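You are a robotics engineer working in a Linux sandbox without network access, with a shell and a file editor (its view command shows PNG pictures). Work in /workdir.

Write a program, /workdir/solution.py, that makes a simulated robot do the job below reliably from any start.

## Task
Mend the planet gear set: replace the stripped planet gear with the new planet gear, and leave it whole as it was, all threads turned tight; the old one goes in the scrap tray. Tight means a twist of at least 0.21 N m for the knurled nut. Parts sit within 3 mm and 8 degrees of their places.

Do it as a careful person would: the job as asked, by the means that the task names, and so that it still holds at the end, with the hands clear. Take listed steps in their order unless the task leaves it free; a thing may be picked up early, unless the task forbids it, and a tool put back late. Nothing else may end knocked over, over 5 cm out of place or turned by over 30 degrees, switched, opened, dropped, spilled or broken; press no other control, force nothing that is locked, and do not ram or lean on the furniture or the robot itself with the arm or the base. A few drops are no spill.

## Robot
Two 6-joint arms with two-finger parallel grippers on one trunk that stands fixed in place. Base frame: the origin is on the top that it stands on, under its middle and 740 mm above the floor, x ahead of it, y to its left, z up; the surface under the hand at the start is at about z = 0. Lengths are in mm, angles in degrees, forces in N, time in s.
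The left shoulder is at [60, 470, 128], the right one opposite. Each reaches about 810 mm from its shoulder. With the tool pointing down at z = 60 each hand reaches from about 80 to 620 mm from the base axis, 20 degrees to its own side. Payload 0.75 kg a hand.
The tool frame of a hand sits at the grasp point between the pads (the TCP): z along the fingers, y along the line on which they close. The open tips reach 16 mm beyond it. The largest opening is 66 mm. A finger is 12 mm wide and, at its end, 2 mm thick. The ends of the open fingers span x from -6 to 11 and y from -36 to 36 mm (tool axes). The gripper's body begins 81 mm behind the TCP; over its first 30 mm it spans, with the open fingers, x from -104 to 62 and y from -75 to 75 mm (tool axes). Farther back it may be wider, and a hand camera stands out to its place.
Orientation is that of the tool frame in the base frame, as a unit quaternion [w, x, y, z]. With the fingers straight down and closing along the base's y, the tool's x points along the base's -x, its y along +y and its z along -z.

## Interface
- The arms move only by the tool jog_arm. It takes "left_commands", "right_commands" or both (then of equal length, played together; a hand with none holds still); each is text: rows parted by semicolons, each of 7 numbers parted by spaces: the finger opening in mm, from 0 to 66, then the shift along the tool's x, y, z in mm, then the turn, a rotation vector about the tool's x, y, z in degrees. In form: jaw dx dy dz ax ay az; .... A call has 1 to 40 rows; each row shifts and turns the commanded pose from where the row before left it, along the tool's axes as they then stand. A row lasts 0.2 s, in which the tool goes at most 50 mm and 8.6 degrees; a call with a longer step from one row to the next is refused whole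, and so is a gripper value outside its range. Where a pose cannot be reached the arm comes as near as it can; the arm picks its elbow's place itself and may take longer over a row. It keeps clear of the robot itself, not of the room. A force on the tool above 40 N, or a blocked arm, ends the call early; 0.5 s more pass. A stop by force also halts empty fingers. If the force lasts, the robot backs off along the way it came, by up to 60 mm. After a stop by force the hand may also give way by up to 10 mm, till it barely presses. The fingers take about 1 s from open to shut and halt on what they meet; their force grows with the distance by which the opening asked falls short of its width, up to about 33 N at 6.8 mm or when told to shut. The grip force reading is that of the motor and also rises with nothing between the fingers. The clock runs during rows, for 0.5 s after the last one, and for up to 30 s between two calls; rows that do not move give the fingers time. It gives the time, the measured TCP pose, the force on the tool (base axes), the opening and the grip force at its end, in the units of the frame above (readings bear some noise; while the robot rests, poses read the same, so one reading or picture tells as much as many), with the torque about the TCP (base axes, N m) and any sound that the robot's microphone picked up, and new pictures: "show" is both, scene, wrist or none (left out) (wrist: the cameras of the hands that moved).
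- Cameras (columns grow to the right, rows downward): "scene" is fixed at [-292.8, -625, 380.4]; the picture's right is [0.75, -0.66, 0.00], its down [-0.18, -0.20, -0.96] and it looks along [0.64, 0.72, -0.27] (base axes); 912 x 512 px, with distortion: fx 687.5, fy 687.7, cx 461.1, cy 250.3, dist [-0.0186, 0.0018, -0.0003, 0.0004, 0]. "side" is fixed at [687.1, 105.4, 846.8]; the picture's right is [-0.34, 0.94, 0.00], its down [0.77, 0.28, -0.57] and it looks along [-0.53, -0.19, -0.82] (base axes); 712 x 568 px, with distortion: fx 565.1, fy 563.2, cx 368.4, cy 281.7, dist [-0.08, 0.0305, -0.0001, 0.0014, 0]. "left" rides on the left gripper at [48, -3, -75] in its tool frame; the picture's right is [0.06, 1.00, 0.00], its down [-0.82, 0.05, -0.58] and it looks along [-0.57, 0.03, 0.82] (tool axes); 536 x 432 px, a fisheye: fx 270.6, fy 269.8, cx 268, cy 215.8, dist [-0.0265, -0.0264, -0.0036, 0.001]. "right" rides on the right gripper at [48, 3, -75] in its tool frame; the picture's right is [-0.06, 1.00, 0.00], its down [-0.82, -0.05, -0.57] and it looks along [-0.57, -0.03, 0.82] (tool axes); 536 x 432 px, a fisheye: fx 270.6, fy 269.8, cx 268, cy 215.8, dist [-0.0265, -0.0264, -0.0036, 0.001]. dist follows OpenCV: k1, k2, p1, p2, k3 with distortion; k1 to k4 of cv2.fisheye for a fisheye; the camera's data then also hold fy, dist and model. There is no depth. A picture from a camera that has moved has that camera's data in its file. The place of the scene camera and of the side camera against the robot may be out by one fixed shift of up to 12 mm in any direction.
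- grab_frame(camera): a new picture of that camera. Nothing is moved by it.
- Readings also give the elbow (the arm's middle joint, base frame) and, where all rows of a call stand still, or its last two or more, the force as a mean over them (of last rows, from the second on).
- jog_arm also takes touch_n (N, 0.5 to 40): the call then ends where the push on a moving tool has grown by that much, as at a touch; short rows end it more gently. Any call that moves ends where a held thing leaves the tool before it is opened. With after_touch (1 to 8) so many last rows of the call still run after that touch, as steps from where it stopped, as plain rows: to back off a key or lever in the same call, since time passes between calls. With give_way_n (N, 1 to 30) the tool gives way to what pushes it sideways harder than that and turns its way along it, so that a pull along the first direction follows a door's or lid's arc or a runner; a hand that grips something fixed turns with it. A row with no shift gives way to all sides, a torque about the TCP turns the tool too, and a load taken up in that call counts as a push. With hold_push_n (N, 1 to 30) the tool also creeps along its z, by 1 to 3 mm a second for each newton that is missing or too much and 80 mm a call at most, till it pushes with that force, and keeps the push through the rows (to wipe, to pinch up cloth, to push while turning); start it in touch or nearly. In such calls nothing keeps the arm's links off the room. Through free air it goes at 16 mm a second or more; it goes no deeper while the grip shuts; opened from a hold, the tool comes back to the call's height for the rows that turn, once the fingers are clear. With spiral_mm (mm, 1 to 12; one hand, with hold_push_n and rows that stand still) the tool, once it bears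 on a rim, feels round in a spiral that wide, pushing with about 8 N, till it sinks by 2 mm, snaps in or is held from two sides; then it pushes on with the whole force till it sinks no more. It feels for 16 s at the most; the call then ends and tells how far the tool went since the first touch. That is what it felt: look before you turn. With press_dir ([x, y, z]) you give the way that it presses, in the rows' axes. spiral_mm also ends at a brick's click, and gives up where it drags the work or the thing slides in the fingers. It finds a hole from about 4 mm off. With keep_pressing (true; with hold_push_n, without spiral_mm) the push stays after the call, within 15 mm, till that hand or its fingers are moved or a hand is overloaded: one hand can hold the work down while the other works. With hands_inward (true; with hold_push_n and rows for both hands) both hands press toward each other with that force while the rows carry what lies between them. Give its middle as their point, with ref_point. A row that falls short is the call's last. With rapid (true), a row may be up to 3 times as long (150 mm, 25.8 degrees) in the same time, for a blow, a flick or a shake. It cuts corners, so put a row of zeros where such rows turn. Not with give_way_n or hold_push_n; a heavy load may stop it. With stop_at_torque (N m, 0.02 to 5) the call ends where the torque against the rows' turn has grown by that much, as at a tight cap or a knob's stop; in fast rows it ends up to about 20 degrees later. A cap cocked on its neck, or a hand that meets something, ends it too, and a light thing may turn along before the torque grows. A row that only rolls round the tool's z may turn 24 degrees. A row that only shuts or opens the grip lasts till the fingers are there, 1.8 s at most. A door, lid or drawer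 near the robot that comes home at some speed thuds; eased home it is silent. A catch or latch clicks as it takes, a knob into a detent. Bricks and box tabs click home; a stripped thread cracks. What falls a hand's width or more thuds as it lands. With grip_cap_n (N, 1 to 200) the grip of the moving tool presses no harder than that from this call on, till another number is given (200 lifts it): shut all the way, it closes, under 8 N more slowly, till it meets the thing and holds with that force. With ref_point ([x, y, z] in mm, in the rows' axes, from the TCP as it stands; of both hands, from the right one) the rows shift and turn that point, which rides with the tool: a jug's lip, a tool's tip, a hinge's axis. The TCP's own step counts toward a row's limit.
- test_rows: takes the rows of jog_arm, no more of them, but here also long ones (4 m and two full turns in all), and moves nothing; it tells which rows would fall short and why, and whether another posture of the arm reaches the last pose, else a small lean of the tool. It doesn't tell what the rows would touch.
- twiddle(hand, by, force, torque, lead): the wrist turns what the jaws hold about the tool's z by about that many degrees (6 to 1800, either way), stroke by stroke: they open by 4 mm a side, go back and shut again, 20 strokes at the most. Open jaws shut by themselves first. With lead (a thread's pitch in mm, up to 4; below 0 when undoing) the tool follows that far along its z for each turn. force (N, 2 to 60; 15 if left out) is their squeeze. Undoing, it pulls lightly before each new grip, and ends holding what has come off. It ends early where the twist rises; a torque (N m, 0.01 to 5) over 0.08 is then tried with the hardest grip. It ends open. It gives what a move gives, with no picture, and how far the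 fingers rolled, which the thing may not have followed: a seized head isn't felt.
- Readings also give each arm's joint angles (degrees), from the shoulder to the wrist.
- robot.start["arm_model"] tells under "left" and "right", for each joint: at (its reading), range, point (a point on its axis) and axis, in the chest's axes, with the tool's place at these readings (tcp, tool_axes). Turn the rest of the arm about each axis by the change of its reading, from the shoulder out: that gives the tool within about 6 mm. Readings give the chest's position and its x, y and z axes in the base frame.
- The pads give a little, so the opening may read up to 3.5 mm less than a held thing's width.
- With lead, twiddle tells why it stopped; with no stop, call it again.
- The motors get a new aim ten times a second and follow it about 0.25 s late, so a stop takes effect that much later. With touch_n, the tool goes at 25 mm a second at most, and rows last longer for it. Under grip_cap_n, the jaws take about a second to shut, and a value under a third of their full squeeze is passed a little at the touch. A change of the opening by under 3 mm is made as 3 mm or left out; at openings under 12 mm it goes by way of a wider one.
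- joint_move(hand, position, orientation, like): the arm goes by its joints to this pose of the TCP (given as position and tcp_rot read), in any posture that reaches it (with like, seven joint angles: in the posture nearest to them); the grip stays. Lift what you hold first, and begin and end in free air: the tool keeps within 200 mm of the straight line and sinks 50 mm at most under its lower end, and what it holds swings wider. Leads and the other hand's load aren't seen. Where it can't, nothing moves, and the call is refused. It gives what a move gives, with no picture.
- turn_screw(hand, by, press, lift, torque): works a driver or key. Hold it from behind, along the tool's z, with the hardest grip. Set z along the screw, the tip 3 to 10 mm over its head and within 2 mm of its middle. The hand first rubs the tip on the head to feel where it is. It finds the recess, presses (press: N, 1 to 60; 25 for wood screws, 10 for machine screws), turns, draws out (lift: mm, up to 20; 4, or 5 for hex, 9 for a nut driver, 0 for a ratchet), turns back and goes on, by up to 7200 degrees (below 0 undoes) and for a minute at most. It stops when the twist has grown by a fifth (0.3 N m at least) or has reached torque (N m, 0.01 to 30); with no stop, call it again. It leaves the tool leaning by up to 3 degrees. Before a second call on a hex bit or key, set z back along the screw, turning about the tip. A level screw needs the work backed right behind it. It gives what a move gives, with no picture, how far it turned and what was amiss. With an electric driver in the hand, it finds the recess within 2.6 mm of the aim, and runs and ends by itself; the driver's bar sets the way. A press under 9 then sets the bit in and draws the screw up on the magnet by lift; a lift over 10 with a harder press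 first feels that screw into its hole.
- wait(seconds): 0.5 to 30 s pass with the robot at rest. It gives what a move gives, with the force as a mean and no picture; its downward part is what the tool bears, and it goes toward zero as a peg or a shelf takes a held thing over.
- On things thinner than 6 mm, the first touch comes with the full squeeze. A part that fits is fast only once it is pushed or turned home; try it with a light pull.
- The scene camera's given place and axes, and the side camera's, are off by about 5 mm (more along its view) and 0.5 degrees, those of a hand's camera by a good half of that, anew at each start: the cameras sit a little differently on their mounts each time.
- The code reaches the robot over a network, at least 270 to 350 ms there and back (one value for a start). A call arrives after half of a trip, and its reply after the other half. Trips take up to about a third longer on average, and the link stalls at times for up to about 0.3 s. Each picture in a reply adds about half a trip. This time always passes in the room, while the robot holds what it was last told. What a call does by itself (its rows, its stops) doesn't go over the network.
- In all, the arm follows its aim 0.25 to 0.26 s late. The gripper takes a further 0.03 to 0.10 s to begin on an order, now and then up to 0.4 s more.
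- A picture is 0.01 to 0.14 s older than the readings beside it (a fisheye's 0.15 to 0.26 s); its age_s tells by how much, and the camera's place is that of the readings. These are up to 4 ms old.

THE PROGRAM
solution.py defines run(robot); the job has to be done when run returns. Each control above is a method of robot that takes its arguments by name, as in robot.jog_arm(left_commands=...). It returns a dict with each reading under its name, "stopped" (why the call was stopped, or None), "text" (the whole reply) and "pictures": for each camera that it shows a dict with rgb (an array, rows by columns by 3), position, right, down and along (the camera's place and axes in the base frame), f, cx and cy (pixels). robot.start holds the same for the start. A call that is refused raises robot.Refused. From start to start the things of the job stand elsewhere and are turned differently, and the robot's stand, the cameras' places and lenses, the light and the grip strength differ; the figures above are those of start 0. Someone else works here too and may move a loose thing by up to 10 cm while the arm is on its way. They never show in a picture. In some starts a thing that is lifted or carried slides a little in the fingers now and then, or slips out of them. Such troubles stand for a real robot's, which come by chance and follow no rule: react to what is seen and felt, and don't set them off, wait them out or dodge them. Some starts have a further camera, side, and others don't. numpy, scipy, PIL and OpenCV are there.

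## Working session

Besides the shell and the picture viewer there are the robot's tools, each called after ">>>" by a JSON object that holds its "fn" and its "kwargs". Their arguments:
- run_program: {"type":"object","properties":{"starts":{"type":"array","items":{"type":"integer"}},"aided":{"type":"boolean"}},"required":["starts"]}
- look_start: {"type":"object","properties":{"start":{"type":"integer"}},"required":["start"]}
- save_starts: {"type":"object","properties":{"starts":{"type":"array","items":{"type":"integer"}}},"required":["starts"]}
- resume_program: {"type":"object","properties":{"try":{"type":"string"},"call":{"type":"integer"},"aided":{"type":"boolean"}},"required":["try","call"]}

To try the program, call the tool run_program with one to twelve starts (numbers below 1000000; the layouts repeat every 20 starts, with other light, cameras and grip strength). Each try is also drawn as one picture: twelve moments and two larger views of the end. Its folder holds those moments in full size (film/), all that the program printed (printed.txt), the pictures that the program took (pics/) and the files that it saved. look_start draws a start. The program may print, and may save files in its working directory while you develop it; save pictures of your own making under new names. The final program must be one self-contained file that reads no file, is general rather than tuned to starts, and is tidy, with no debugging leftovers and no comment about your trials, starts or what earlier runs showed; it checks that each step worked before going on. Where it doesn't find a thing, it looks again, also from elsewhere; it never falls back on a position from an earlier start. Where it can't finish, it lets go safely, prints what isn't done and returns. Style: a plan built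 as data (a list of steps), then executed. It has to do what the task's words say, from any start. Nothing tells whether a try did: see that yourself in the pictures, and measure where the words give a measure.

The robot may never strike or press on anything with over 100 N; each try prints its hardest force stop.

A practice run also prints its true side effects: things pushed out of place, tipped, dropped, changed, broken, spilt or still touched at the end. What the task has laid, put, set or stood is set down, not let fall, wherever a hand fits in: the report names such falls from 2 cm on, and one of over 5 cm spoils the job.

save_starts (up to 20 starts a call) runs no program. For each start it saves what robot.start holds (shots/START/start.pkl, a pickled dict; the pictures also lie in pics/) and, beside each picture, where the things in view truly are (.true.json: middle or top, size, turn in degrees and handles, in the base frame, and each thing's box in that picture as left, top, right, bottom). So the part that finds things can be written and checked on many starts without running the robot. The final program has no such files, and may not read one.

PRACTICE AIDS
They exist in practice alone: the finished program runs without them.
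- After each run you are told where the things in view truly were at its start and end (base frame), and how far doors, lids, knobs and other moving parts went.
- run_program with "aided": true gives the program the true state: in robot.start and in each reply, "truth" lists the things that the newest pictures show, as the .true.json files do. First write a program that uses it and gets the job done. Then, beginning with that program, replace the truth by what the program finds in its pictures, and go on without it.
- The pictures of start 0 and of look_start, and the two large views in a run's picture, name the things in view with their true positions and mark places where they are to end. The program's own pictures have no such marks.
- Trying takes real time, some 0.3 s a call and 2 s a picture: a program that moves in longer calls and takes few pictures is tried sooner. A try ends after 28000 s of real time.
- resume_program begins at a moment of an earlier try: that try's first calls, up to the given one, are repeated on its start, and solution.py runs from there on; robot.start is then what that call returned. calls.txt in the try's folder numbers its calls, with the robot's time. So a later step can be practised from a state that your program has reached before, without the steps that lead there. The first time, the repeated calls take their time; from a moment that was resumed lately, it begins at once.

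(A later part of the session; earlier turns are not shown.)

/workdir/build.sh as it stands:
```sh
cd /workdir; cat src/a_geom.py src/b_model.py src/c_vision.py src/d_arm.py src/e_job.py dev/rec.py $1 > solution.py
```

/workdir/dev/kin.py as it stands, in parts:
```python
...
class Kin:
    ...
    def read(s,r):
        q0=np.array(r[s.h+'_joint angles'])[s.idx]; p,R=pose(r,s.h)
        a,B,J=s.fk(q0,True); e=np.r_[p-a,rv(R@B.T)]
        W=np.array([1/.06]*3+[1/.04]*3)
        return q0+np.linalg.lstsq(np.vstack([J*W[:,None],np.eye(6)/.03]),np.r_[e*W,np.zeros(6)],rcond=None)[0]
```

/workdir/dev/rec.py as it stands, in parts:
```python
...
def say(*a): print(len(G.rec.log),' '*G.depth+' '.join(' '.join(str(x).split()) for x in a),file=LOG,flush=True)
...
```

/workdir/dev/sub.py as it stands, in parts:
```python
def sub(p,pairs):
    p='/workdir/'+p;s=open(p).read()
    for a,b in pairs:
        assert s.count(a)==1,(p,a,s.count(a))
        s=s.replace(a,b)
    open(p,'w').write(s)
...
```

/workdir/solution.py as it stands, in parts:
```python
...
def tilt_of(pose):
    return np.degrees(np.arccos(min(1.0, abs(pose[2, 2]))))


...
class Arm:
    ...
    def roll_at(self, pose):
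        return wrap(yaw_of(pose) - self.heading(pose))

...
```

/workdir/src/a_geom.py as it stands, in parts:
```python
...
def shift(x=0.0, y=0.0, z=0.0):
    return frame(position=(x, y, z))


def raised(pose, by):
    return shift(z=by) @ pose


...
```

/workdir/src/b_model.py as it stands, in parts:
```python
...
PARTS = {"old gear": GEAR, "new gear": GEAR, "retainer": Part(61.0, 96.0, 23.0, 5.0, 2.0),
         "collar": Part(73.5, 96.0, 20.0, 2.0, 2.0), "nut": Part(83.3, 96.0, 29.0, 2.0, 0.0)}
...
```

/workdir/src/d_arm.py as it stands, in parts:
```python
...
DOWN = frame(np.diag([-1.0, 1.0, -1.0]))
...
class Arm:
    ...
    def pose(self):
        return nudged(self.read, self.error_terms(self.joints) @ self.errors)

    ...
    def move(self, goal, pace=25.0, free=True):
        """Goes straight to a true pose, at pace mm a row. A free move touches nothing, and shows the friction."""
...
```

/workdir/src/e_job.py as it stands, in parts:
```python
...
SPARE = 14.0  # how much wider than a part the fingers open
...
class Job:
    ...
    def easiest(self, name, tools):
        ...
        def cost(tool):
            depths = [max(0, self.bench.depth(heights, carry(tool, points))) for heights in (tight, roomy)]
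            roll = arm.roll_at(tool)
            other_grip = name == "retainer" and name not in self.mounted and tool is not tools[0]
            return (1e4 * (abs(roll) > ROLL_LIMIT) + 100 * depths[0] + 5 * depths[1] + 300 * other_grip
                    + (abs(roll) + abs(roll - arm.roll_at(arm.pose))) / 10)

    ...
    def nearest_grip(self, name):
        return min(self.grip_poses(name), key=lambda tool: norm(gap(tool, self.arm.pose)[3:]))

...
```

```bash
cd /workdir && sed -n 341,700p src/e_job.py
```

```text
        for arm in arms:
            distance = norm(cells - arm.chain.shoulder[:2], axis=2)
            cost += np.where(abs(distance - 390) < 160, 0.5 * np.maximum(distance - 430, 0), np.inf)
        if cost.min() == np.inf:
            raise Trouble(f"there is no room on the bench for the {name}")
        return shift(*cells.reshape(-1, 2)[cost.argmin()])

    # ------------------------------------------------------------ handling

    def shut_on(self, name):
        self.arm.set_jaw(0)
        if not self.grips(name):
            raise Trouble(f"the fingers did not get hold of the {name}")
        self.load, self.hold = name, inv(self.arm.pose) @ self.poses[name]
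        self.hold[1, 3] = 0
        if tilt_of(self.poses[name]) > 45:
            # A part on its rim gets a make-believe foot, such that it is set down aslant and tips onto its face.
            shape, slant = LOOKS[name].shape, 33 if self.arm.pose[2, 0] > 0.1 else -33
            middle = carry(self.hold, (0, 0, shape.height / 2))
            self.hold = shift(*middle) @ pitched(slant) @ shift(z=shape.radius + 1) @ DOWN
        self.first_hold = self.hold

    def let_go(self):
        arm, name, self.load = self.arm, self.load, None
        if name:
            self.poses[name] = levelled(arm.pose @ self.hold)
            if not self.grips(name):
                self.lose(name)
        arm.relax()
        arm.set_jaw(min(WIDE, max(arm.opening, 20) + SPARE))
        arm.move(raised(arm.pose, np.clip(OVERVIEW - arm.pose[2, 3], 0, HOVER)), pace=10)

    def comes_up(self, start, rise):
        """Raises the hand by so much over the start; says whether it got there and the carrier stayed down."""
        arm = self.arm
        arm.move(raised(start, rise), pace=4, free=False)
        self.look(tolerance=2.5)
        return arm.sighting is arm.read and arm.pose[2, 3] > start[2, 3] + rise - 4.5

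    def draw_off(self, name):
        """Draws the held part up till it is clear of its pin or stud. The carrier only stands in its base."""
        arm, start = self.arm, self.arm.pose
        rise = max(PARTS[name].entry + 6 - (start @ self.hold)[2, 3], 1)
        for _ in range(3):
            if all(self.comes_up(start, share * rise) for share in np.linspace(0, 1, int(np.ceil(rise / 10)) + 1)[1:]):
                self.mounted.discard(name)
                return
            arm.move(start, pace=4, free=False)
        raise Trouble(f"the {name} sticks")

    def hover_over(self, name, destination):
        """Brings the hand best suited to take a part there over that part, following it if it has been moved."""
        refuted = []
        for _ in range(7):
            pose = self.find(name, refuted[1:])
            arms = [arm for arm in self.arms if self.within_reach(arm, pose)]
            if arms:
                self.use(min(arms, key=lambda arm: max(arm.strain(pose), arm.strain(destination))
                             - 0.05 * (arm is self.arm) - self.within_reach(arm, destination)))
                self.travel(raised(self.easiest(name, self.grip_poses(name)), HOVER), WIDE)
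            if not arms or not (self.height_on_pin(name, self.look_at_gear_set()) if name in self.mounted
                                else self.spot(name, self.look(), refuted[1:])):
                self.lose(name)
                refuted.append(pose)
            elif norm(gap(raised(self.nearest_grip(name), HOVER), self.arm.pose)) < 13:
                return
        raise Trouble(f"the {name} is not where it seems to be")

    def grasp(self, name):
        """Lowers the hand round the part below it, and shuts it once it has seen the part between the fingers."""
        arm = self.arm
        arm.jaw = PARTS[name].width + SPARE
        arm.move(raised(self.nearest_grip(name), 18), pace=8)
        arm.settle(self.nearest_grip(name))
        view = self.look()
        if name not in self.mounted and not self.spot(name, view):
            self.lose(name)
        if name not in self.poses or not arm.is_at(self.nearest_grip(name), 5):
            raise Trouble(f"the {name} is not between the fingers")
        if not arm.is_at(self.nearest_grip(name), 1.2):
            arm.settle(self.nearest_grip(name))
        if name == "retainer":
            self.retainer_grip = yaw_of(self.nearest_grip(name)) - yaw_of(self.poses[name])
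        self.shut_on(name)

    def pick_up(self, name, destination):
        self.hover_over(name, destination)
        if name == "nut" and name in self.mounted:
            self.unscrew()
        else:
            self.grasp(name)
        if name in self.mounted:
            self.draw_off(name)
        else:
            self.arm.move(raised(self.arm.pose, 10), pace=5, free=False)

    def set_down(self, place, yaw):
        name = self.load
        self.arm.move(raised(self.placing_pose(place, yaw), -2.5), pace=5, free=False)
        if (self.arm.pose @ self.hold)[2, 3] > place[2, 3] + 7:
            raise Trouble(f"the {name} does not get down to its place")
        self.let_go()
        self.poses[name] = at_height(self.poses.get(name, place), place[2, 3])
        if not self.spot(name, self.look()):
            self.lose(name)
            raise Trouble(f"the {name} does not lie where it was put")

    def lay_down(self, arms):
        """Sets the load down on the bench, within reach of these arms."""
        name = self.load
        for _ in range(3):
            place = self.free_place(name, arms) @ yawed(yaw_of(self.arm.pose @ self.hold))
            yaw = self.placing_yaw(place)
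            self.travel(raised(self.placing_pose(place, yaw), 22))
            self.look()
            if self.bench.under(self.room(name), place[:3, 3]) > LOOKS[name].shape.radius + 10:
                return self.set_down(place, yaw)
        raise Trouble(f"there is no room on the bench for the {name}")

    def fetch(self, name, destination):
        """Gets a part squarely into a hand that reaches the destination, by way of the bench if need be."""
        for _ in range(4):
            self.pick_up(name, destination)
            reaches = self.within_reach(self.arm, destination)
            if reaches and tilt_of(self.hold) < 10:
                return
            self.lay_down([self.arm] if reaches else self.arms)
        raise Trouble(f"the {name} cannot be gripped squarely")

    def slide_on(self, name, depth, yaw):
        """Brings the load over its pin or stud and lowers it till its foot is at that depth."""
        arm, seat, entry = self.arm, self.seats[name], PARTS[name].entry

        def over(height):
            return self.placing_pose(at_height(seat, height), yaw)

        def sinks_to(height):
            for x, y, twist in ((0, 0, 0), (1.5, 0, 2), (-1.5, 0, -2), (0, 1.5, 4), (0, -1.5, -4)):
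                arm.move(nudged(over(height - 3), np.r_[x, y, 0, 0, 0, twist]), pace=3, free=False)
                if (arm.pose @ self.hold)[2, 3] < height + 1.8:
                    return True
            return False

        self.travel(over(entry + 12))
        for _ in range(4):
            for height, within in ((entry + 6, 3), (entry + 2, 1.3)):
                self.watch_load(self.look_at_gear_set())
                if tilt_of(self.hold) > 10:
                    raise Trouble(f"the {name} has tipped in the fingers")
                arm.settle(over(height), within)
            steps = np.linspace(entry, depth, int(np.ceil((entry - depth) / 7)) + 1)[1:]
            if apart(arm.pose, over(entry)) < 2 and all(sinks_to(height) for height in steps):
                return
            arm.move(at_height(arm.pose, over(entry + 12)[2, 3]), pace=5, free=False)
        raise Trouble(f"the {name} does not go on")

    # ------------------------------------------------------------ the nut

    def grip_nut(self, roll, tips):
        """Takes the nut on the stud anew, with the wrist rolled so far; gives the height of its foot."""
        arm, part = self.arm, PARTS["nut"]
        yaw = arm.heading(self.seats["nut"]) + roll
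        if self.load:
            self.load = None
            arm.set_jaw(part.width + SPARE)
        arm.jaw = part.width + SPARE
        arm.roll(roll - arm.roll_at(arm.pose))
        height = self.height_on_pin("nut", self.look_at_gear_set())
        if height is None:
            raise Trouble("the nut is not on the stud")
        grip = raised(self.grip_pose("nut", yaw), tips - part.tips)
        if arm.pose[2, 3] > grip[2, 3] + 22:
            arm.move(raised(grip, 16), pace=8)
        if not arm.is_at(grip, 1.1):
            arm.settle(grip)
        self.shut_on("nut")
        arm.relax()
        return height

    def unscrew(self):
        """Undoes the nut stroke by stroke. Once it should be off the thread, it is tried with a light pull."""
        arm, rise, level = self.arm, THREAD_PITCH * STROKE / 360, PARTS["nut"].seat
        for _ in range(14):
            seen = self.grip_nut(-STROKE / 2, 1)
            level = np.clip(level, seen - 1.7, seen + 0.2) + rise
            arm.roll(20, 2.5, pace=4)
            arm.roll(STROKE - 20, rise)
            if level > THREAD_START:
                self.hold = self.first_hold = shift(z=self.hold[2, 3]) @ DOWN
                start = arm.pose
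                if self.comes_up(start, 8):
                    return
                arm.move(start, pace=3, free=False)
                arm.relax()
        raise Trouble("the nut does not come off")

    def run_down(self):
        """Turns the nut down the thread till it meets the collar."""
        for _ in range(14):
            near = self.grip_nut(STROKE / 2, -1) < PARTS["nut"].seat + 3
            free = self.arm.roll(-STROKE, -THREAD_PITCH * STROKE / 360 - 3, 6 if near else 20, stop_at_torque=0.15)
            if near and not free:
                return
        raise Trouble("the nut does not run down its thread")

    # ------------------------------------------------------------ the steps

    def survey(self):
        for arm in self.arms:
            self.park(arm)
        carrier = at_height(self.find("gear set"), 0)
        pins = [carrier @ shift(x, y, GEAR.seat) for x, y in PINS]
        self.seats = {name: at_height(carrier, part.seat) for name, part in PARTS.items()}
        self.poses = {"carrier": carrier, **dict(zip(("new gear", "second gear", "third gear"), pins)),
                      **{name: self.seats[name] for name in ("retainer", "collar", "nut")}}
        self.mounted = set(self.poses)
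        self.use(min(self.arms, key=lambda arm: arm.strain(carrier)))
        views = [self.look_over(carrier, roll) for roll in (135, 45, -45, -135)]
        face = np.c_[15 * round_about(np.arange(40.0)), np.full(40, 14)]
        brown = [np.mean([view.sample(view.pixels(carry(pin, face)), view.tinted(*LOOKS["old gear"].tints))
                          for view in views]) for pin in pins]
        if sorted(brown)[2] < sorted(brown)[1] + 0.25:
            raise Trouble("the stripped gear cannot be told from the others")
        del self.poses["new gear"]
        self.poses.update(zip(("second gear", "third gear", "old gear"), (pins[k] for k in np.argsort(brown))))
        self.seats["old gear"] = self.seats["new gear"] = self.poses["old gear"]
        self.mounted = set(self.poses)
        for name in ("tray", "new gear"):
            if not any(self.spot(name, view) for view in views):
                self.find(name)

    def take_off(self, name):
        if self.find(name)[2, 3] > 6:
            self.pick_up(name, self.free_place(name, []))
            self.lay_down([self.arm])

    def scrap(self, name):
        self.fetch(name, self.find("tray"))
        for height in (150, 60, 60, 60):
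            place = at_height(self.poses["tray"], 4)
            yaw = self.placing_yaw(place)
            self.travel(raised(self.placing_pose(place, yaw), height))
            if not self.spot("tray", self.look()):
                self.lose("tray")
                break
            if height < 100 and apart(place, self.poses["tray"]) < 7:
                return self.set_down(place, yaw)
        raise Trouble("the tray is not where it seems to be")

    def put_on(self, name):
        self.fetch(name, self.seats[name])
        self.slide_on(name, PARTS[name].seat, self.placing_yaw(self.seats[name]))
        self.let_go()
        height = self.height_on_pin(name, self.look_at_gear_set())
        if height is None or height > PARTS[name].seat + 2 or abs(gap(self.poses[name], self.seats[name])[5]) > 7:
            raise Trouble(f"the {name} is not on its seat")
        self.poses[name] = self.seats[name]

    def screw_on(self):
        seat = self.seats["nut"]
        self.fetch("nut", seat)
        self.slide_on("nut", THREAD_START, self.arm.heading(seat) + STROKE / 2)
        self.mounted.add("nut")
        self.arm.roll(-STROKE, -1)
        self.run_down()

    def tighten(self):
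        """Turns the nut on in small steps, till several readings have shown it tight."""
        if self.grip_nut(20, -3) > PARTS["nut"].seat + 2.5:
            raise Trouble("the nut jams on its thread")
        firm = 0
        for _ in range(25):
            self.arm.roll(-2, rest=3)
            firm += self.arm.twist > TIGHT
            if firm == 4:
                return self.let_go()
        raise Trouble("the nut does not get tight")

    def withdraw(self):
        if self.arm:
            self.park(self.arm)

    def unload(self):
        if self.load and self.load not in self.mounted and self.grips(self.load):
            self.lay_down([self.arm])

    def release(self):
        if self.arm:
            self.let_go()


Step = namedtuple("Step", "words action things", defaults=((),))
PLAN = [
    Step("find the gear set, the scrap tray and the new gear", Job.survey),
    Step("unscrew the nut", Job.take_off, ("nut",)),
    Step("take the collar off", Job.take_off, ("collar",)),
    Step("take the retainer off", Job.take_off, ("retainer",)),
    Step("put the stripped gear in the scrap tray", Job.scrap, ("old gear",)),
    Step("put the new gear on its pin", Job.put_on, ("new gear",)),
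    Step("put the retainer back", Job.put_on, ("retainer",)),
    Step("put the collar back", Job.put_on, ("collar",)),
    Step("screw the nut on", Job.screw_on),
    Step("turn the nut tight", Job.tighten),
    Step("take the hands clear", Job.withdraw),
]
REMEDIES = [Step("lay down what the hand holds", Job.unload), Step("free the hand", Job.release)]
ATTEMPTS = 5


def succeeds(job, step, remedies=()):
    """Tries a step a few times, with the remedies after each failure."""
    for _ in range(ATTEMPTS):
        try:
            step.action(job, *step.things)
            return True
        except (Trouble, job.robot.Refused) as trouble:
            print(f"Trouble when trying to {step.words}: {trouble}")
        for remedy in remedies:
            succeeds(job, remedy)
    return False


def run(robot):
    job = Job(robot)
    for index, step in enumerate(PLAN):
        if not succeeds(job, step, REMEDIES):
            succeeds(job, PLAN[-1])
            print("Not done: " + "; ".join(step.words for step in PLAN[index:]) + ".")
            return
    print("The gear set is mended.")
```

```bash
cd /workdir && cat dev/rec.py; cat dev/mkresume.py; cat sum.sh out.sh; cat dev/sub.py; cat dev/x_drop.py
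```

```text
import pickle, traceback, functools
np.set_printoptions(suppress=True,linewidth=200,precision=1)
TN={'nut':'knurled nut','collar':'brass collar','retainer':'gear retainer','old gear':'stripped planet gear','new gear':'planet gear','tray':'scrap tray','gear set':'planet carrier'}
LOG=open('trace.txt','w')
class G: job=None;rec=None;shots=[];depth=0;c=None;part='nut'
def say(*a): print(len(G.rec.log),' '*G.depth+' '.join(' '.join(str(x).split()) for x in a),file=LOG,flush=True)
class Rec:
    def __init__(s,robot): s._r=robot;s.start=robot.start;s.Refused=robot.Refused;s.log=[]
    def __getattr__(s,n):
        def f(**k):
            try: r=getattr(s._r,n)(**k)
            except s.Refused as e:
                s.log.append((n,k,{}));say('REFUSED',n,e);raise
            s.log.append((n,k,r))
            extra=[l for l in r['text'].split('\n') if not l.startswith(('left_','right_','chest','time_s','taken','right joints','left joints','stops so far','every row is in'))]
            if extra: say('##',n,extra)
            return r
        return f
def rel(p):
    j=G.job
    return p[:3,3]-(j.poses['carrier'][:3,3] if 'carrier' in j.poses else 0)
def tr(n):
    T=[t for t in next((l[2]['truth'] for l in G.rec.log[::-1] if l[2].get('truth')),[]) if t['name']==TN.get(n)]
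    if n=='new gear': T=[t for t in T if min(norm(np.array(t['centre'])-G.c-[*PINS[k],53]) for k in (0,1))>4]
    return ' '.join(f"T{np.array(t['centre'])-G.c} y{t['yaw']:.0f} t{t['tilt']} f{t['foot_top_z'][0]:.0f}" for t in T)
def state():
    a=G.job.arm
    if not a: return ''
    return f"{a.hand[0]}{rel(a.pose)} y{yaw_of(a.pose):.0f} t{tilt_of(a.pose):.1f} o{a.opening} g{a.reply[a.hand+'_gripper_force']:.0f} F{np.array(a.reply[a.hand+'_contact_force']).round()} q{a.twist:.2f}"
def hook(cls,name,after=None,nest=False):
    old=getattr(cls,name)
    @functools.wraps(old)
    def f(self,*a,**k):
        if nest:
            say('>',name,*[x for x in a if isinstance(x,str)],'t=%.0f'%next((l[2]['time_s'] for l in G.rec.log[::-1] if 'time_s' in l[2]),0));G.depth+=1
            if a and isinstance(a[0],str): G.part=a[0]
        try: r=old(self,*a,**k)
        except Trouble as e:
            if nest: say('TROUBLE',name,e,state(),tr(G.part))
            raise
        finally: G.depth-=nest
        if after: after(self,r,*a,**k)
        return r
    setattr(cls,name,f)
def after_look(j,v,*a,**k):
    f=getattr(j,'fit',None);j.fit=None
    G.shots.append(dict(call=len(G.rec.log),cam=v.pose,tool=j.arm.pose,opening=j.arm.opening,poses=dict(j.poses),mounted=set(j.mounted),load=j.load,hand=j.arm.hand,seats=dict(j.seats),hold=j.hold,first=j.first_hold))
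    if f: say('look',gap(j.arm.pose,G.before),f'{f.support:.2f}',f.count)
_look=Job.look
def look(j,*a,**k): G.before=j.arm.pose;return _look(j,*a,**k)
Job.look=look
hook(Job,'look',after_look)
hook(Job,'spot',lambda j,r,n,v:say('spot',n,r,*([rel(j.poses[n]),round(yaw_of(j.poses[n])),round(tilt_of(j.poses[n]))] if r else []),tr(n)))
hook(Job,'height_on_pin',lambda j,r,n,v:say('onpin',n,r is not None,gap(j.pinfit[0].pose,j.seats[n]),f'{j.pinfit[0].support:.2f} {j.pinfit[0].count} l{j.pinfit[1]:.2f}',tr(n)))
hook(Job,'watch_load',lambda j,r,v:say('load',gap(inv(j.arm.pose)@j.loadfit.pose,j.first_hold),rel(j.loadfit.pose),f'{j.loadfit.support:.2f}',j.loadfit.count,tr(j.load)))
hook(Arm,'move',lambda a,r,g,**k:say('move' if k.get('free',True) else 'push',state(),'miss',gap(a.pose,g)[:3],tr(G.job.load)))
hook(Arm,'roll',lambda a,r,ang,*x,**k:say('roll',round(ang),r,state(),tr('nut')))
hook(Arm,'set_jaw',lambda a,r,o:say('jaw',round(o),state(),tr(G.part)))
for n in 'survey take_off scrap put_on screw_on tighten withdraw unload release pick_up lay_down slide_on unscrew run_down find'.split(): hook(Job,n,nest=n!='find')
PLAN=[s._replace(action=getattr(Job,s.action.__name__)) for s in PLAN]
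REMEDIES=[s._replace(action=getattr(Job,s.action.__name__)) for s in REMEDIES]
_init=Job.__init__
def init(j,r): G.job=j;_init(j,r)
Job.__init__=init
_run=run
def run(robot):
    r=G.rec=Rec(robot)
    for t in robot.start.get('truth') or []:
        if t['name']=='planet carrier': G.c=np.array(t['centre'])*[1,1,0]
    try: _run(r)
    except Exception: print(traceback.format_exc());say(traceback.format_exc())
    pickle.dump((robot.start,r.log),open('log.pkl','wb'));pickle.dump(G.shots,open('shots.pkl','wb'))
    cv2.imwrite('map.png',np.clip(G.job.bench.heights(G.job.scene(),0)*2+30*~G.job.bench.bare,0,255).astype(np.uint8)[::-1,::-1])
# builds dev/x_resume.py holding the job states of earlier runs, keyed by the arms' readings at that call
exec(open('/workdir/dev/lib.py').read())
import base64,zlib
S=[]
for arg in sys.argv[1:]:
    run,call,name=arg.split(':');call=int(call);name=name.replace('_',' ')
    st,log,sh=load(run)
    s=[x for x in sh if x['call']<=call][-1]
    r=[l[2] for l in log[:call] if 'left_position' in l[2]][-1]
    n=sum(l[0]!='test_rows' for l in log[:call])
    print(run,call,'without test_rows',n,open(f'/workdir/runs/{run}/calls.txt').read().split('\n')[call-1][:60],log[call-1][0],r['time_s'])
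    poses={k:v for k,v in s['poses'].items() if k!=name}
    S.append(dict(key=r['left_position']+r['right_position'],poses=poses,seats=s['seats'],mounted=s['mounted']-{name},missed={name:s['tool']},hand=s['hand'],name=name,
       start={k:st[k] for k in ('arm_model','chest axes','chest position')},cams=list(st['pictures'])))
open('/workdir/dev/x_resume.py','w').write('''
import base64,zlib
STATES=pickle.loads(zlib.decompress(base64.b64decode(%r)))
_run2=run
def run(robot):
    r=robot.wait(seconds=0.5)
    G.S=S=min(STATES,key=lambda s:norm(np.subtract(s['key'],r['left_position']+r['right_position'])))
    robot.start={**r,**S['start'],'pictures':{k:None for k in S['cams']},'truth':robot.grab_frame(camera=S['hand'])['truth']}
    _run2(robot)
def restore(j):
    S=G.S;j.poses,j.seats,j.mounted,j.missed=S['poses'],S['seats'],S['mounted'],S['missed'];G.part=S['name']
    j.use([a for a in j.arms if a.hand==S['hand']][0])
    for roll in (135,45,-45,-135): j.look_over(j.poses['carrier'],roll)
def again(j):
    n=G.S['name']
    j.fetch(n,j.seats[n]);j.lay_down([j.arm]);print(n,tr(n))
PLAN=[Step('restore',restore),Step('again',again),PLAN[-1]]
ATTEMPTS=2
'''%base64.b64encode(zlib.compress(pickle.dumps(S))))
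# brief of troubles in a batch
for d in /workdir/runs/$1_start*; do echo "== $d"; grep -h "TROUBLE\|##\|REFUSED\|Error" $d/trace.txt | grep -v "torque grew" | awk '{k=$1; if(k!=p||$2=="##")print; if($2!="##")p=k}' | cut -c1-${2:-230} | head -${3:-8}; done
cd /workdir; cut -c1-${2:-200} $(ls -dt runs/*start${1}/ | head -1)trace.txt
def sub(p,pairs):
    p='/workdir/'+p;s=open(p).read()
    for a,b in pairs:
        assert s.count(a)==1,(p,a,s.count(a))
        s=s.replace(a,b)
    open(p,'w').write(s)
def between(p,a,b,new):
    p='/workdir/'+p;s=open(p).read();i=s.index(a);j=s.index(b,i)
    open(p,'w').write(s[:i]+new+s[j:])

LAY=[(134,-170),(118,-125),(101,-199),(255,-15),(356,-227),(215,-110),(258,-247),(106,-149),(190,-115),(214,-192),(86,-145),(248,-127),(377,-55),(266,-191),(241,-248),(122,-190),(227,129),(122,-219),(134,-115),(277,-253)]
def truth_of(n):
    for l in G.rec.log[::-1]:
        T=[t for t in l[2].get('truth') or [] if t['name']==TN[n]]
        if T: return T[0]
def experiment(j):
    lay=int(np.argmin(norm(np.array(LAY)-j.poses['new gear'][:2,3],axis=1)))
    order=['nut','collar','retainer','old gear']
    name=['nut','collar','nut','collar','retainer','old gear'][lay%6]
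    rng=np.random.default_rng(int(abs(sum(j.robot.start['left_position']))*10))
    for n in order[:order.index(name)]: j.take_off(n)
    for k in range(4):
        j.pick_up(name,j.seats[name])
        r,a=rng.uniform(8,68),rng.uniform(0,2*np.pi)
        place=shift(r*np.cos(a),r*np.sin(a))@at_height(j.poses['carrier'],104)
        j.travel(j.placing_pose(place,j.placing_yaw(place)))
        j.arm.set_jaw(WIDE);j.load=None;j.poses[name]=j.arm.pose;j.lose(name)
        for roll in (0,120,-120): j.look_over(j.missed[name],roll)
        t=truth_of(name)
        print(name,'at',round(r),round(np.degrees(a)),'->',tr(name),'call',len(G.rec.log))
        if t['tilt']>3 or t['foot_top_z'][0]>1: break
    p=shift(*t['centre'][:2],125)
    for roll in (-120,0,120):
        g=p@yawed(j.arm.heading(p)+roll)@DOWN
        if j.arm.is_allowed(g): j.travel(g);j.look()
PLAN=[PLAN[0],Step('drop',experiment)]
ATTEMPTS=1
```

```bash
cd /workdir && python - <<'E'
exec(open('dev/sub.py').read())
sub('src/e_job.py',[("""                    + (abs(roll) + abs(roll - arm.roll_at(arm.pose))) / 10)""","""                    + 10 * tilt_of(tool) + (abs(roll) + abs(roll - arm.roll_at(arm.pose))) / 10)""")])
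sub('dev/rec.py',[("lambda j,r,n,v:say('spot'","lambda j,r,n,v,*a:say('spot'")])
E
cut -c1-200 dev/x_resume.py; sh build.sh dev/x_resume.py; python -c "import ast;ast.parse(open('solution.py').read())"
```

```text
import base64,zlib
STATES=pickle.loads(zlib.decompress(base64.b64decode(b'eJztXHlc1FbXZhVQ6+en1KUqlZbXgqDiVndvFCUIAiouiLIMQ2AIwwzMgsWFYnF3VCrjhlZssa51qaVolZIRN9RWrdjFFRCKKChUW6pVy5tM7g1hyczgi9o/mt+PTDhL8tyTezL3Ofdmkq3WO
_run2=run
def run(robot):
    r=robot.wait(seconds=0.5)
    G.S=S=min(STATES,key=lambda s:norm(np.subtract(s['key'],r['left_position']+r['right_position'])))
    robot.start={**r,**S['start'],'pictures':{k:None for k in S['cams']},'truth':robot.grab_frame(camera=S['hand'])['truth']}
    _run2(robot)
def restore(j):
    S=G.S;j.poses,j.seats,j.mounted,j.missed=S['poses'],S['seats'],S['mounted'],S['missed'];G.part=S['name']
    j.use([a for a in j.arms if a.hand==S['hand']][0])
    for roll in (135,45,-45,-135): j.look_over(j.poses['carrier'],roll)
def again(j):
    n=G.S['name']
    j.fetch(n,j.seats[n]);j.lay_down([j.arm]);print(n,tr(n))
PLAN=[Step('restore',restore),Step('again',again),PLAN[-1]]
ATTEMPTS=2
```

>>> {"fn": "resume_program", "kwargs": {"try": "014_start7", "call": 173, "aided": true}}

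```text
start 7: the program ran to its end; ended at 717 s after 143 calls; force stops 0; side effects: none; picture: runs/016_start7/film.png
truly, at the start (base frame, mm): planet gear middle [334.0, -80.0, 53.0], turned -90.0 degrees; planet gear middle [283.0, -51.0, 53.0], turned -90.0 degrees; planet gear middle [106.0, -149.0, 7.0], turned 81.0 degrees; gear retainer middle [308.0, -80.0, 67.0], turned -90.0 degrees; brass collar middle [300.0, -80.0, 78.0], turned -90.0 degrees; knurled nut middle [300.0, -80.0, 89.0], turned -90.0 degrees; stripped planet gear middle [283.0, -109.0, 53.0], turned -90.0 degrees; scrap scrap tray top [280.0, 150.0, 4.0], turned -90.0 degrees; planet carrier middle [300.0, -80.0, 55.0], turned -90.0 degrees; scrap tray middle [280.0, 150.0, 18.0], turned -90.0 degrees; leaflet middle [562.0, -6.0, 133.0], turned -105.0 degrees
truly, at the end (base frame, mm): 
Trouble when trying to again: the collar does not lie where it was put
Trouble when trying to again: the collar does not lie where it was put
Not done: again; take the hands clear.
```

```bash
cd /workdir && grep -v "^[0-9]* *look" runs/016_start7/trace.txt | cut -c1-210; ls runs/016_start7/pics | tail -40
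```

```text
2 move r[ -0.8 0.4 220.1] y58 t0.1 o66.0 g0 F[ 7. 13. 5.] q-0.03 miss [-0.8 0.4 0.1] 
4 move r[ 0.6 -0.4 220.4] y-167 t0.3 o66.0 g0 F[-2. -2. 0.] q-0.04 miss [ 0.6 -0.4 0.4] 
6 move r[ -1.9 -0.4 219.8] y103 t0.2 o66.0 g0 F[ 8. 13. 4.] q0.01 miss [-1.9 -0.4 -0.2] 
8 move r[ 0. -1.6 220.7] y13 t0.4 o66.0 g0 F[-4. -7. -3.] q0.05 miss [ 0. -1.6 0.7] 
10 move r[ -1.8 -0.2 220.4] y-77 t0.3 o66.0 g0 F[-4. -5. -5.] q0.01 miss [-1.8 -0.2 0.4] 
11 > pick_up collar t=416
12  move r[ 41.3 8.7 220. ] y54 t0.0 o66.0 g0 F[ -8. -12. -7.] q0.00 miss [ 0.2 -1.4 0. ] 
13  spot collar True [52. 62.2 10.5] 63 90 T[55. 66. 11.] y154 t90 f-1
15  move r[55.2 67.9 87.6] y64 t0.1 o66.0 g0 F[-3. -6. 1.] q-0.02 miss [ 0.2 -0.4 -0.4] 
16  move r[54.9 68.7 53.9] y64 t0.2 o66.0 g0 F[3. 2. 4.] q0.02 miss [-0.1 0.5 1.7] 
17  spot collar True [52.5 61.9 10.5] 60 90 T[55. 66. 11.] y154 t90 f-1
18  move r[55. 67.7 37.8] y60 t0.3 o34.0 g0 F[-2. -2. 2.] q0.03 miss [-0.9 -0.1 -0.3] 
19  move r[56.4 67.7 20.7] y60 t0.1 o34.0 g0 F[2. 2. 3.] q0.02 miss [ 0.5 -0.1 0.6] 
20  spot collar True [52.4 61.7 10.5] 60 90 T[55. 66. 11.] y154 t90 f-1
21  jaw 0 r[56.5 67.5 20.2] y60 t0.1 o19.6 g33 F[2. 2. 4.] q0.02 T[56. 66. 10.] y151 t90 f-1
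22  push r[55.5 66.8 27.6] y60 t0.3 o19.6 g33 F[-0. -0. -5.] q-0.01 miss [-1. -0.7 -2.6] T[55. 65. 18.] y152 t90 f6
22 > lay_down t=440
24  move r[54.8 65.9 98. ] y60 t0.7 o19.6 g33 F[ 1. -0. -7.] q-0.03 miss [-0.8 -0.8 -2.5] T[54. 64. 88.] y155 t91 f76
25  move r[-119.5 -2. 102. ] y-150 t32.7 o19.6 g33 F[ 0. 10. -2.] q-0.03 miss [-1. 1. 1.4] T[-115. 4. 96.] y16 t123 f83
26  move r[-118.8 -2.8 41.3] y-150 t33.4 o19.6 g33 F[-0. 1. 4.] q-0.00 miss [-0.3 0.2 0.9] T[-115. 4. 35.] y16 t124 f23
28  push r[-119.1 -1.6 19.4] y-150 t33.2 o19.6 g32 F[-1. 1. 6.] q-0.07 miss [-0.6 1.3 3.5] T[-113. 2. 11.] y17 t124 f-1
30  jaw 34 r[-119.7 -0.6 19.4] y-150 t33.3 o33.6 g0 F[-0. 5. -1.] q-0.10 T[-113. 2. 12.] y17 t124 f-1
31  move r[-119.5 -1.1 51.3] y-150 t33.3 o33.6 g0 F[-0. -1. -6.] q0.00 miss [ 0.2 -0.5 -0.1] 
32  spot collar True [-125. -1.4 0.2] -150 0 T[-113. 2. 12.] y17 t124 f-1
32 > pick_up collar t=463
34  move r[-120.5 -1.1 128.5] y-150 t33.1 o33.6 g0 F[-0. 0. -6.] q0.03 miss [-1.3 -0. -0.7] 
35  move r[-124.4 0.8 128.6] y75 t0.1 o65.6 g0 F[-3. -8. -2.] q-0.01 miss [ 0.1 0.2 -0.7] 
36  move r[-123.8 0.1 50.6] y75 t0.2 o65.6 g0 F[1. 1. 4.] q0.01 miss [ 0.7 -0.5 0.5] 
37  spot collar True [-120.9 -0.2 0.9] -150 0 T[-113. 2. 12.] y17 t124 f-1
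38  move r[-121. 1. 35.8] y75 t0.3 o33.6 g0 F[-0. -1. 3.] q0.05 miss [-0.7 -0.7 -1.1] 
39  move r[-119.1 2.5 19. ] y75 t0.4 o33.6 g0 F[-0. 2. 4.] q0.05 miss [1.3 0.8 0.1] 
40  move r[-119.2 2.3 19. ] y75 t0.4 o33.6 g0 F[-2. -6. 0.] q0.01 miss [1.2 0.6 0.1] 
41  move r[-120.3 1.7 19. ] y75 t0.3 o33.6 g0 F[-3. -9. 1.] q0.05 miss [ 0. -0. 0.1] 
42  spot collar True [-123.8 -6.4 10.5] 64 90 T[-113. 2. 12.] y17 t124 f-1
43  move r[-119.4 1.1 18.6] y65 t0.2 o33.6 g0 F[ 4. 9. -3.] q0.02 miss [ 1.4 1.4 -1.5] 
44  move r[-120.6 -0.8 18.4] y64 t0.2 o33.6 g0 F[ 4. 10. -4.] q0.00 miss [ 0.2 -0.5 -1.7] 
45  move r[-120.5 -0.6 19.9] y64 t0.5 o33.6 g0 F[ 0. -2. -5.] q0.03 miss [ 0.3 -0.3 -0.2] 
46  jaw 0 r[-120.8 1.2 20.4] y64 t0.2 o19.6 g32 F[ 1. 7. -0.] q0.04 T[-121. -1. 5.] y23 t180 f0
47  push r[-120.9 1.4 28.4] y64 t0.2 o19.6 g33 F[-0. -1. -7.] q0.00 miss [-0. 0.2 -2. ] T[-121. -1. 13.] y23 t180 f8
47 > lay_down t=496
49  move r[-121. 0.8 125.9] y64 t0.1 o19.6 g33 F[-0. 0. -6.] q0.01 miss [-0.1 -0.6 -1.8] T[-121. -2. 111.] y22 t180 f106
50  move r[-120. -4. 128.3] y-150 t32.9 o19.6 g33 F[ 0. 10. -0.] q-0.03 miss [-0.6 -0.5 0.6] T[-113. -1. 116.] y164 t145 f103
51  move r[-118.7 -3.2 40.5] y-150 t33.3 o19.6 g33 F[-1. 1. 4.] q-0.03 miss [0.7 0.3 0.5] T[-112. 1. 28.] y164 t144 f15
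53  push r[-117.6 -1.4 22.2] y-150 t33.8 o19.6 g33 F[-1. -1. 11.] q-0.04 miss [1.8 2. 6.7] T[-111. 2. 10.] y165 t146 f-2
55  jaw 34 r[-117.6 -1.3 22.3] y-150 t34.0 o33.6 g0 F[ 0. -1. -2.] q0.03 T[-107. 5. 5.] y170 t180 f0
56  move r[-118.5 -1.1 54.6] y-150 t34.0 o33.6 g0 F[ 0. -0. -7.] q0.03 miss [-0.9 0.2 0.4] 
57  spot collar True [-107.7 5.2 3.1] -150 0 T[-107. 5. 5.] y170 t180 f0
57 > pick_up collar t=520
59  move r[-118. -2.8 130.6] y-150 t33.7 o33.6 g0 F[-1. 0. -6.] q0.04 miss [ 0.4 -1.7 -0.1] 
60  move r[-106.8 6.8 131. ] y75 t0.2 o65.6 g0 F[ -4. -10. -3.] q0.01 miss [ 0.4 -0.3 0.3] 
61  move r[-107.4 8.1 53.3] y75 t0.2 o65.6 g0 F[0. 2. 3.] q0.05 miss [-0.2 1. 0.2] 
62  spot collar True [-108. 5.3 1.5] -150 0 T[-107. 5. 5.] y170 t180 f0
63  move r[-107.9 8. 37.2] y75 t0.1 o33.6 g0 F[2. 2. 4.] q0.01 miss [-0.5 0.9 -0.3] 
64  move r[-107.5 8.6 19.4] y75 t0.2 o33.6 g0 F[-0. 1. 4.] q-0.02 miss [-0. 1.4 -0.1] 
65  move r[-107.6 7.5 18.2] y75 t0.1 o33.6 g0 F[ 4. 10. -2.] q-0.01 miss [-0.1 0.3 -1.2] 
66  move r[-107.7 7. 18.1] y75 t0.1 o33.6 g0 F[ 2. 8. -3.] q0.00 miss [-0.2 -0.2 -1.3] 
67  move r[-107.7 6.7 17.9] y75 t0.1 o33.6 g0 F[ 0. 0. -6.] q-0.01 miss [-0.2 -0.5 -1.5] 
68  spot collar True [-110.8 -1.5 10.5] 63 90 T[-107. 5. 5.] y170 t180 f0
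69  move r[-107.8 2.8 18.1] y63 t0.5 o33.6 g0 F[ 4. 10. -1.] q-0.02 miss [-0. -1.7 -2. ] 
70  move r[-107. 5.1 18.8] y63 t0.1 o33.6 g0 F[-0. 1. -4.] q0.07 miss [ 0.8 0.6 -1.3] 
71  move r[-107.8 3.6 17.9] y63 t0.1 o33.6 g0 F[ 4. 9. -4.] q0.02 miss [-0. -0.9 -2.2] 
72  move r[-108. 4.1 18.4] y63 t0.1 o33.6 g0 F[ 1. -1. -6.] q-0.01 miss [-0.2 -0.4 -1.7] 
73  jaw 0 r[-108.2 4.1 18.4] y63 t0.1 o19.6 g33 F[ 1. -0. 0.] q-0.01 T[-107. 5. 5.] y170 t180 f0
74  push r[-108.3 3.1 26.2] y63 t0.3 o19.6 g34 F[-1. 0. -6.] q0.00 miss [-0.1 -1. -2.3] T[-107. 4. 12.] y170 t180 f7
74 > lay_down t=556
76  move r[-109.4 3.1 126.3] y63 t0.4 o19.8 g33 F[ 1. 1. -6.] q0.00 miss [-1. 0. -1.4] T[-108. 3. 112.] y170 t180 f107
77  move r[-117.3 -2.1 128.6] y-150 t33.0 o19.8 g33 F[ 1. 10. -1.] q0.04 miss [-0.3 -0. 0.9] T[-111. 1. 117.] y-46 t146 f105
78  move r[-117.5 -0.9 39.1] y-150 t32.9 o19.8 g33 F[-1. 2. 3.] q-0.03 miss [-0.5 1.2 -0.3] T[-112. 3. 27.] y-46 t146 f16
80  push r[-116.1 0.7 21.1] y-150 t33.6 o19.8 g33 F[-2. -2. 13.] q0.03 miss [0.9 2.8 6.2] T[-111. 4. 9.] y-44 t151 f-1
82  jaw 34 r[-116.2 0.8 20.8] y-150 t33.6 o33.8 g0 F[ 0. 1. -3.] q0.02 T[-108. 6. 5.] y-41 t180 f0
83  move r[-116.5 1.9 53.5] y-150 t33.8 o33.8 g0 F[-0. -1. -7.] q0.05 miss [-0.2 1. 0.7] 
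84  spot collar False T[-108. 6. 5.] y-41 t180 f0
84  TROUBLE lay_down the collar does not lie where it was put r[-116.3 2. 53.7] y-150 t33.7 o33.8 g0 F[-0. -1. -7.] q0.05 T[-108. 6. 5.] y-41 t180 f0
84 > unload t=580
84 > release t=580
86  jaw 48 r[-116.5 1.7 53.5] y-150 t33.5 o47.8 g0 F[ 1. -1. -1.] q0.03 T[-108. 6. 5.] y-41 t180 f0
87  move r[-116.2 1.4 86.4] y-150 t33.4 o47.8 g0 F[-1. 0. -6.] q0.03 miss [ 0.3 -0.3 0.9] 
87 > pick_up collar t=586
88  move r[-116. 1.1 130.8] y-150 t33.5 o47.8 g0 F[-0. 0. -6.] q0.02 miss [ 0.1 -0.2 1.6] 
89  move r[-111.6 3.7 220.3] y72 t0.2 o66.0 g0 F[-4. -8. -4.] q0.00 miss [-0.3 0.1 0.3] 
90  spot collar True [-107.9 5.8 0.2] -150 0 T[-108. 6. 5.] y-41 t180 f0
92  move r[-108. 7.8 50.5] y75 t0.2 o66.0 g0 F[-1. -2. 3.] q-0.00 miss [-0.6 0. 0.3] 
93  spot collar True [-108.4 6.4 0.4] -150 0 T[-108. 6. 5.] y-41 t180 f0
94  move r[-108.3 8.8 37.4] y75 t0.1 o33.8 g0 F[-0. 2. 3.] q-0.03 miss [-0.4 0.4 1. ] 
95  move r[-107.3 8.9 18.7] y75 t0.1 o33.8 g0 F[0. 2. 4.] q0.02 miss [0.6 0.6 0.3] 
96  move r[-107.5 8.8 18.2] y75 t0.2 o33.8 g0 F[ 4. 9. -3.] q-0.02 miss [ 0.4 0.5 -0.1] 
97  spot collar True [-111.7 -0.1 10.5] 65 90 T[-108. 6. 5.] y-41 t180 f0
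98  move r[-109.4 5.5 18.1] y65 t0.1 o33.8 g0 F[ 3. 10. -3.] q0.05 miss [-0.5 -0.5 -2.1] 
99  move r[-109.5 5.5 18.4] y65 t0.0 o33.8 g0 F[ 0. 1. -6.] q-0.02 miss [-0.6 -0.5 -1.8] 
100  move r[-109.3 5.5 18.7] y65 t0.0 o33.8 g0 F[-1. 0. -6.] q0.00 miss [-0.4 -0.5 -1.5] 
101  move r[-109.3 5.5 18.7] y65 t0.0 o33.8 g0 F[-0. 0. -5.] q-0.03 miss [-0.4 -0.5 -1.5] 
102  jaw 0 r[-108.8 6. 19.3] y65 t0.0 o19.6 g33 F[ 1. 2. -0.] q-0.05 T[-108. 6. 5.] y-41 t180 f0
103  push r[-109. 5.6 27.1] y65 t0.1 o19.6 g33 F[-0. -0. -6.] q-0.01 miss [-0.2 -0.4 -2.2] T[-108. 6. 13.] y-41 t180 f8
103 > lay_down t=619
105  move r[-109.6 4.1 126.9] y65 t0.3 o19.6 g33 F[ 1. 1. -6.] q-0.01 miss [-0.6 -1.5 -0.8] T[-109. 3. 113.] y-38 t179 f108
106  move r[-118.8 -2.9 127.9] y-150 t32.9 o19.6 g33 F[ 1. 10. -1.] q-0.06 miss [-0.9 -0.4 0.2] T[-112. 0. 116.] y109 t146 f105
107  move r[-117.7 -2.6 40.4] y-150 t33.1 o19.6 g33 F[-0. 2. 4.] q-0.02 miss [ 0.1 -0. 0.6] T[-111. 1. 28.] y109 t146 f17
109  push r[-117.3 -0.6 22. ] y-150 t33.6 o19.6 g33 F[-2. -2. 13.] q-0.04 miss [0.5 2. 6.7] T[-111. 3. 10.] y110 t148 f-1
111  jaw 34 r[-117.5 -0.5 21.9] y-150 t33.6 o33.6 g0 F[-1. 1. -2.] q0.04 T[-111. 3. 10.] y110 t148 f-1
112  move r[-117.6 -0.4 53.7] y-150 t33.8 o33.6 g0 F[-1. -1. -7.] q0.01 miss [-0.1 0.1 -0.1] 
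113  spot collar True [-108.5 5.4 3.4] -150 0 T[-111. 3. 10.] y110 t148 f-1
113 > pick_up collar t=643
115  move r[-117.6 -0. 131.2] y-150 t33.7 o33.6 g0 F[ 0. 0. -6.] q0.03 miss [-0. 0.2 0.9] 
116  move r[-107.7 6.5 131.7] y75 t0.0 o65.6 g0 F[ -3. -10. -2.] q-0.02 miss [ 0.3 -0.9 1.4] 
117  move r[-107.9 7.8 54.3] y75 t0.2 o65.6 g0 F[1. 2. 5.] q-0.02 miss [0. 0.4 1. ] 
118  spot collar True [-108.8 5.5 1.4] -150 0 T[-111. 3. 10.] y110 t148 f-1
119  move r[-108. 7.2 37.6] y75 t0.2 o33.6 g0 F[-0. 2. 3.] q-0.01 miss [ 0.2 -0.2 0.1] 
120  move r[-108.1 7.1 19.8] y75 t0.2 o33.6 g0 F[0. 2. 4.] q-0.00 miss [ 0.2 -0.4 0.4] 
121  spot collar True [-111.5 -0.6 10.5] 63 90 T[-111. 3. 10.] y110 t148 f-1
122  move r[-107.9 4.7 18.4] y63 t0.2 o33.6 g0 F[ 4. 11. -2.] q0.07 miss [ 0.6 -0.8 -1.7] 
123  move r[-107.9 5.4 20. ] y63 t0.2 o33.6 g0 F[-0. -1. -4.] q-0.04 miss [ 0.6 0. -0.1] 
124  jaw 0 r[-107.8 5.4 20. ] y63 t0.2 o19.4 g33 F[-0. -1. -0.] q0.01 T[-107. 5. 5.] y108 t180 f0
125  push r[-107.9 4.9 28.9] y63 t0.1 o19.2 g33 F[ 1. -1. -6.] q0.00 miss [-0.2 -0.5 -1.2] T[-107. 5. 14.] y108 t180 f9
125 > lay_down t=671
127  move r[-108.1 5.3 126.3] y63 t0.2 o19.2 g33 F[-1. -0. -6.] q-0.02 miss [-0.2 0.4 -1.4] T[-108. 4. 112.] y109 t180 f107
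128  move r[-118.9 -3.4 127.7] y-150 t32.8 o19.2 g33 F[ 1. 10. -1.] q-0.07 miss [-0.4 -0.5 0. ] T[-112. 0. 115.] y-99 t146 f103
129  move r[-118.9 -2.4 41.2] y-150 t33.0 o19.2 g33 F[-2. 2. 4.] q-0.05 miss [-0.5 0.5 0.9] T[-112. 1. 29.] y-99 t146 f16
131  push r[-117.4 -1.9 21.4] y-150 t33.5 o19.2 g33 F[-1. -0. 10.] q-0.00 miss [1. 1. 5.6] T[-111. 2. 10.] y-100 t151 f-2
133  jaw 34 r[-117.5 -1.8 21.4] y-150 t33.5 o34.2 g0 F[ 0. -1. -2.] q0.08 T[-111. 2. 10.] y-100 t151 f-2
134  move r[-118.2 -1.9 53.1] y-150 t33.4 o34.2 g0 F[-0. 0. -7.] q0.04 miss [-0.7 -0.1 -0.2] 
135  spot collar False T[-111. 2. 10.] y-100 t151 f-2
135  TROUBLE lay_down the collar does not lie where it was put r[-118.1 -1.7 53.2] y-150 t33.3 o34.2 g0 F[-0. 0. -7.] q0.04 T[-111. 2. 10.] y-100 t151 f-2
135 > unload t=695
135 > release t=695
137  jaw 48 r[-118.4 -2.1 52.9] y-150 t33.1 o48.2 g0 F[ 0. -1. -3.] q0.05 T[-111. 2. 10.] y-100 t151 f-2
138  move r[-118.5 -1.8 84.9] y-150 t33.4 o48.2 g0 F[ 0. 0. -6.] q0.01 miss [-0. 0.2 0. ] 
138 > withdraw t=701
139  move r[-118.6 -3.3 185.6] y-150 t33.4 o48.2 g0 F[-1. 1. -5.] q0.01 miss [-0.1 -1.5 0.3] 
141  move r[ -68.5 -214.9 250. ] y0 t0.1 o66.0 g0 F[ 1. 2. -4.] q0.04 miss [-0.2 0.5 -0. ] 
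236_right.json
236_right.png
244_right.json
244_right.png
249_right.json
249_right.png
255_right.json
255_right.png
260_right.json
260_right.png
271_right.json
271_right.png
276_right.json
276_right.png
282_right.json
282_right.png
288_right.json
288_right.png
300_right.json
300_right.png
305_right.json
305_right.png
311_right.json
311_right.png
315_right.json
315_right.png
319_right.json
319_right.png
331_right.json
331_right.png
336_right.json
336_right.png
341_right.json
341_right.png
344_right.json
344_right.png
354_right.json
354_right.png
359_right.json
359_right.png
```

```bash
cd /workdir && python - <<'E'
exec(open('dev/sub.py').read())
sub('src/e_job.py',[("shift(z=shape.radius + 1) @ DOWN","shift(z=shape.radius + 9) @ DOWN"),
("33 if self.arm.pose[2, 0] > 0.1 else -33","38 if self.arm.pose[2, 0] > 0.1 else -38"),
("""        arm = self.arm
        arm.jaw = PARTS[name].width + SPARE
        arm.move(raised(self.nearest_grip(name), 18), pace=8)""","""        arm = self.arm
        if tilt_of(self.poses[name]) < 45:
            self.missed.pop(name, None)
        arm.jaw = PARTS[name].width + SPARE
        arm.move(raised(self.nearest_grip(name), 18), pace=8)""")])
E
sh build.sh dev/x_resume.py
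```

```text
(no output)
```

>>> {"fn": "resume_program", "kwargs": {"try": "014_start7", "call": 173, "aided": true}}

```text
start 7: the program ran to its end; ended at 477 s after 42 calls; force stops 0; side effects: none; picture: runs/017_start7/film.png
truly, at the start (base frame, mm): planet gear middle [334.0, -80.0, 53.0], turned -90.0 degrees; planet gear middle [283.0, -51.0, 53.0], turned -90.0 degrees; planet gear middle [106.0, -149.0, 7.0], turned 81.0 degrees; gear retainer middle [308.0, -80.0, 67.0], turned -90.0 degrees; brass collar middle [300.0, -80.0, 78.0], turned -90.0 degrees; knurled nut middle [300.0, -80.0, 89.0], turned -90.0 degrees; stripped planet gear middle [283.0, -109.0, 53.0], turned -90.0 degrees; scrap scrap tray top [280.0, 150.0, 4.0], turned -90.0 degrees; planet carrier middle [300.0, -80.0, 55.0], turned -90.0 degrees; scrap tray middle [280.0, 150.0, 18.0], turned -90.0 degrees; leaflet middle [562.0, -6.0, 133.0], turned -105.0 degrees
truly, at the end (base frame, mm): planet gear middle [334.0, -80.0, 53.0], turned -88.0 degrees; planet gear middle [283.0, -51.0, 53.0], turned -90.0 degrees; planet gear middle [106.0, -149.0, 7.0], turned 81.0 degrees; gear retainer middle [308.0, -80.0, 67.0], turned -90.0 degrees; brass collar middle [355.0, -14.0, 11.0], turned 154.0 degrees; knurled nut middle [299.0, -194.0, 6.0], turned -78.0 degrees; stripped planet gear middle [283.0, -110.0, 53.0], turned -90.0 degrees; scrap scrap tray top [280.0, 150.0, 4.0], turned -90.0 degrees; scrap tray middle [280.0, 150.0, 18.0], turned -90.0 degrees; planet carrier middle [300.0, -80.0, 55.0], turned -90.0 degrees
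Trouble when trying to again: the collar is not between the fingers
Trouble when trying to again: the collar is not between the fingers
Not done: again; take the hands clear.
```

>>> {"fn": "resume_program", "kwargs": {"try": "014_start3", "call": 117, "aided": true}}

```text
start 3: the program ran to its end; ended at 328 s after 34 calls; force stops 0; side effects: none; picture: runs/018_start3/film.png
truly, at the start (base frame, mm): planet gear middle [184.0, -30.0, 53.0], turned -90.0 degrees; planet gear middle [133.0, -1.0, 53.0], turned -90.0 degrees; planet gear middle [255.0, -15.0, 7.0], turned 180.0 degrees; gear retainer middle [158.0, -30.0, 67.0], turned -90.0 degrees; brass collar middle [150.0, -30.0, 78.0], turned -90.0 degrees; knurled nut middle [150.0, -30.0, 89.0], turned -90.0 degrees; stripped planet gear middle [133.0, -59.0, 53.0], turned -90.0 degrees; scrap scrap tray top [130.0, 200.0, 4.0], turned -90.0 degrees; leaflet middle [447.0, 52.0, 133.0], turned -80.0 degrees; planet carrier middle [150.0, -30.0, 55.0], turned -90.0 degrees; scrap tray middle [130.0, 200.0, 18.0], turned -90.0 degrees
truly, at the end (base frame, mm): planet gear middle [184.0, -30.0, 53.0], turned -90.0 degrees; planet gear middle [133.0, -1.0, 53.0], turned -90.0 degrees; planet gear middle [255.0, -15.0, 7.0], turned 180.0 degrees; gear retainer middle [158.0, -30.0, 67.0], turned -90.0 degrees; brass collar middle [74.0, 22.0, 11.0], turned 35.0 degrees; knurled nut middle [150.0, -145.0, 6.0], turned -84.0 degrees; stripped planet gear middle [133.0, -60.0, 53.0], turned -90.0 degrees; scrap scrap tray top [130.0, 200.0, 4.0], turned -90.0 degrees; scrap tray middle [130.0, 200.0, 18.0], turned -90.0 degrees; planet carrier middle [150.0, -30.0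, 55.0], turned -90.0 degrees; leaflet middle [447.0, 52.0, 133.0], turned -80.0 degrees
Trouble when trying to again: the hand has no room at the collar
Trouble when trying to again: the hand has no room at the collar
Not done: again; take the hands clear.
```

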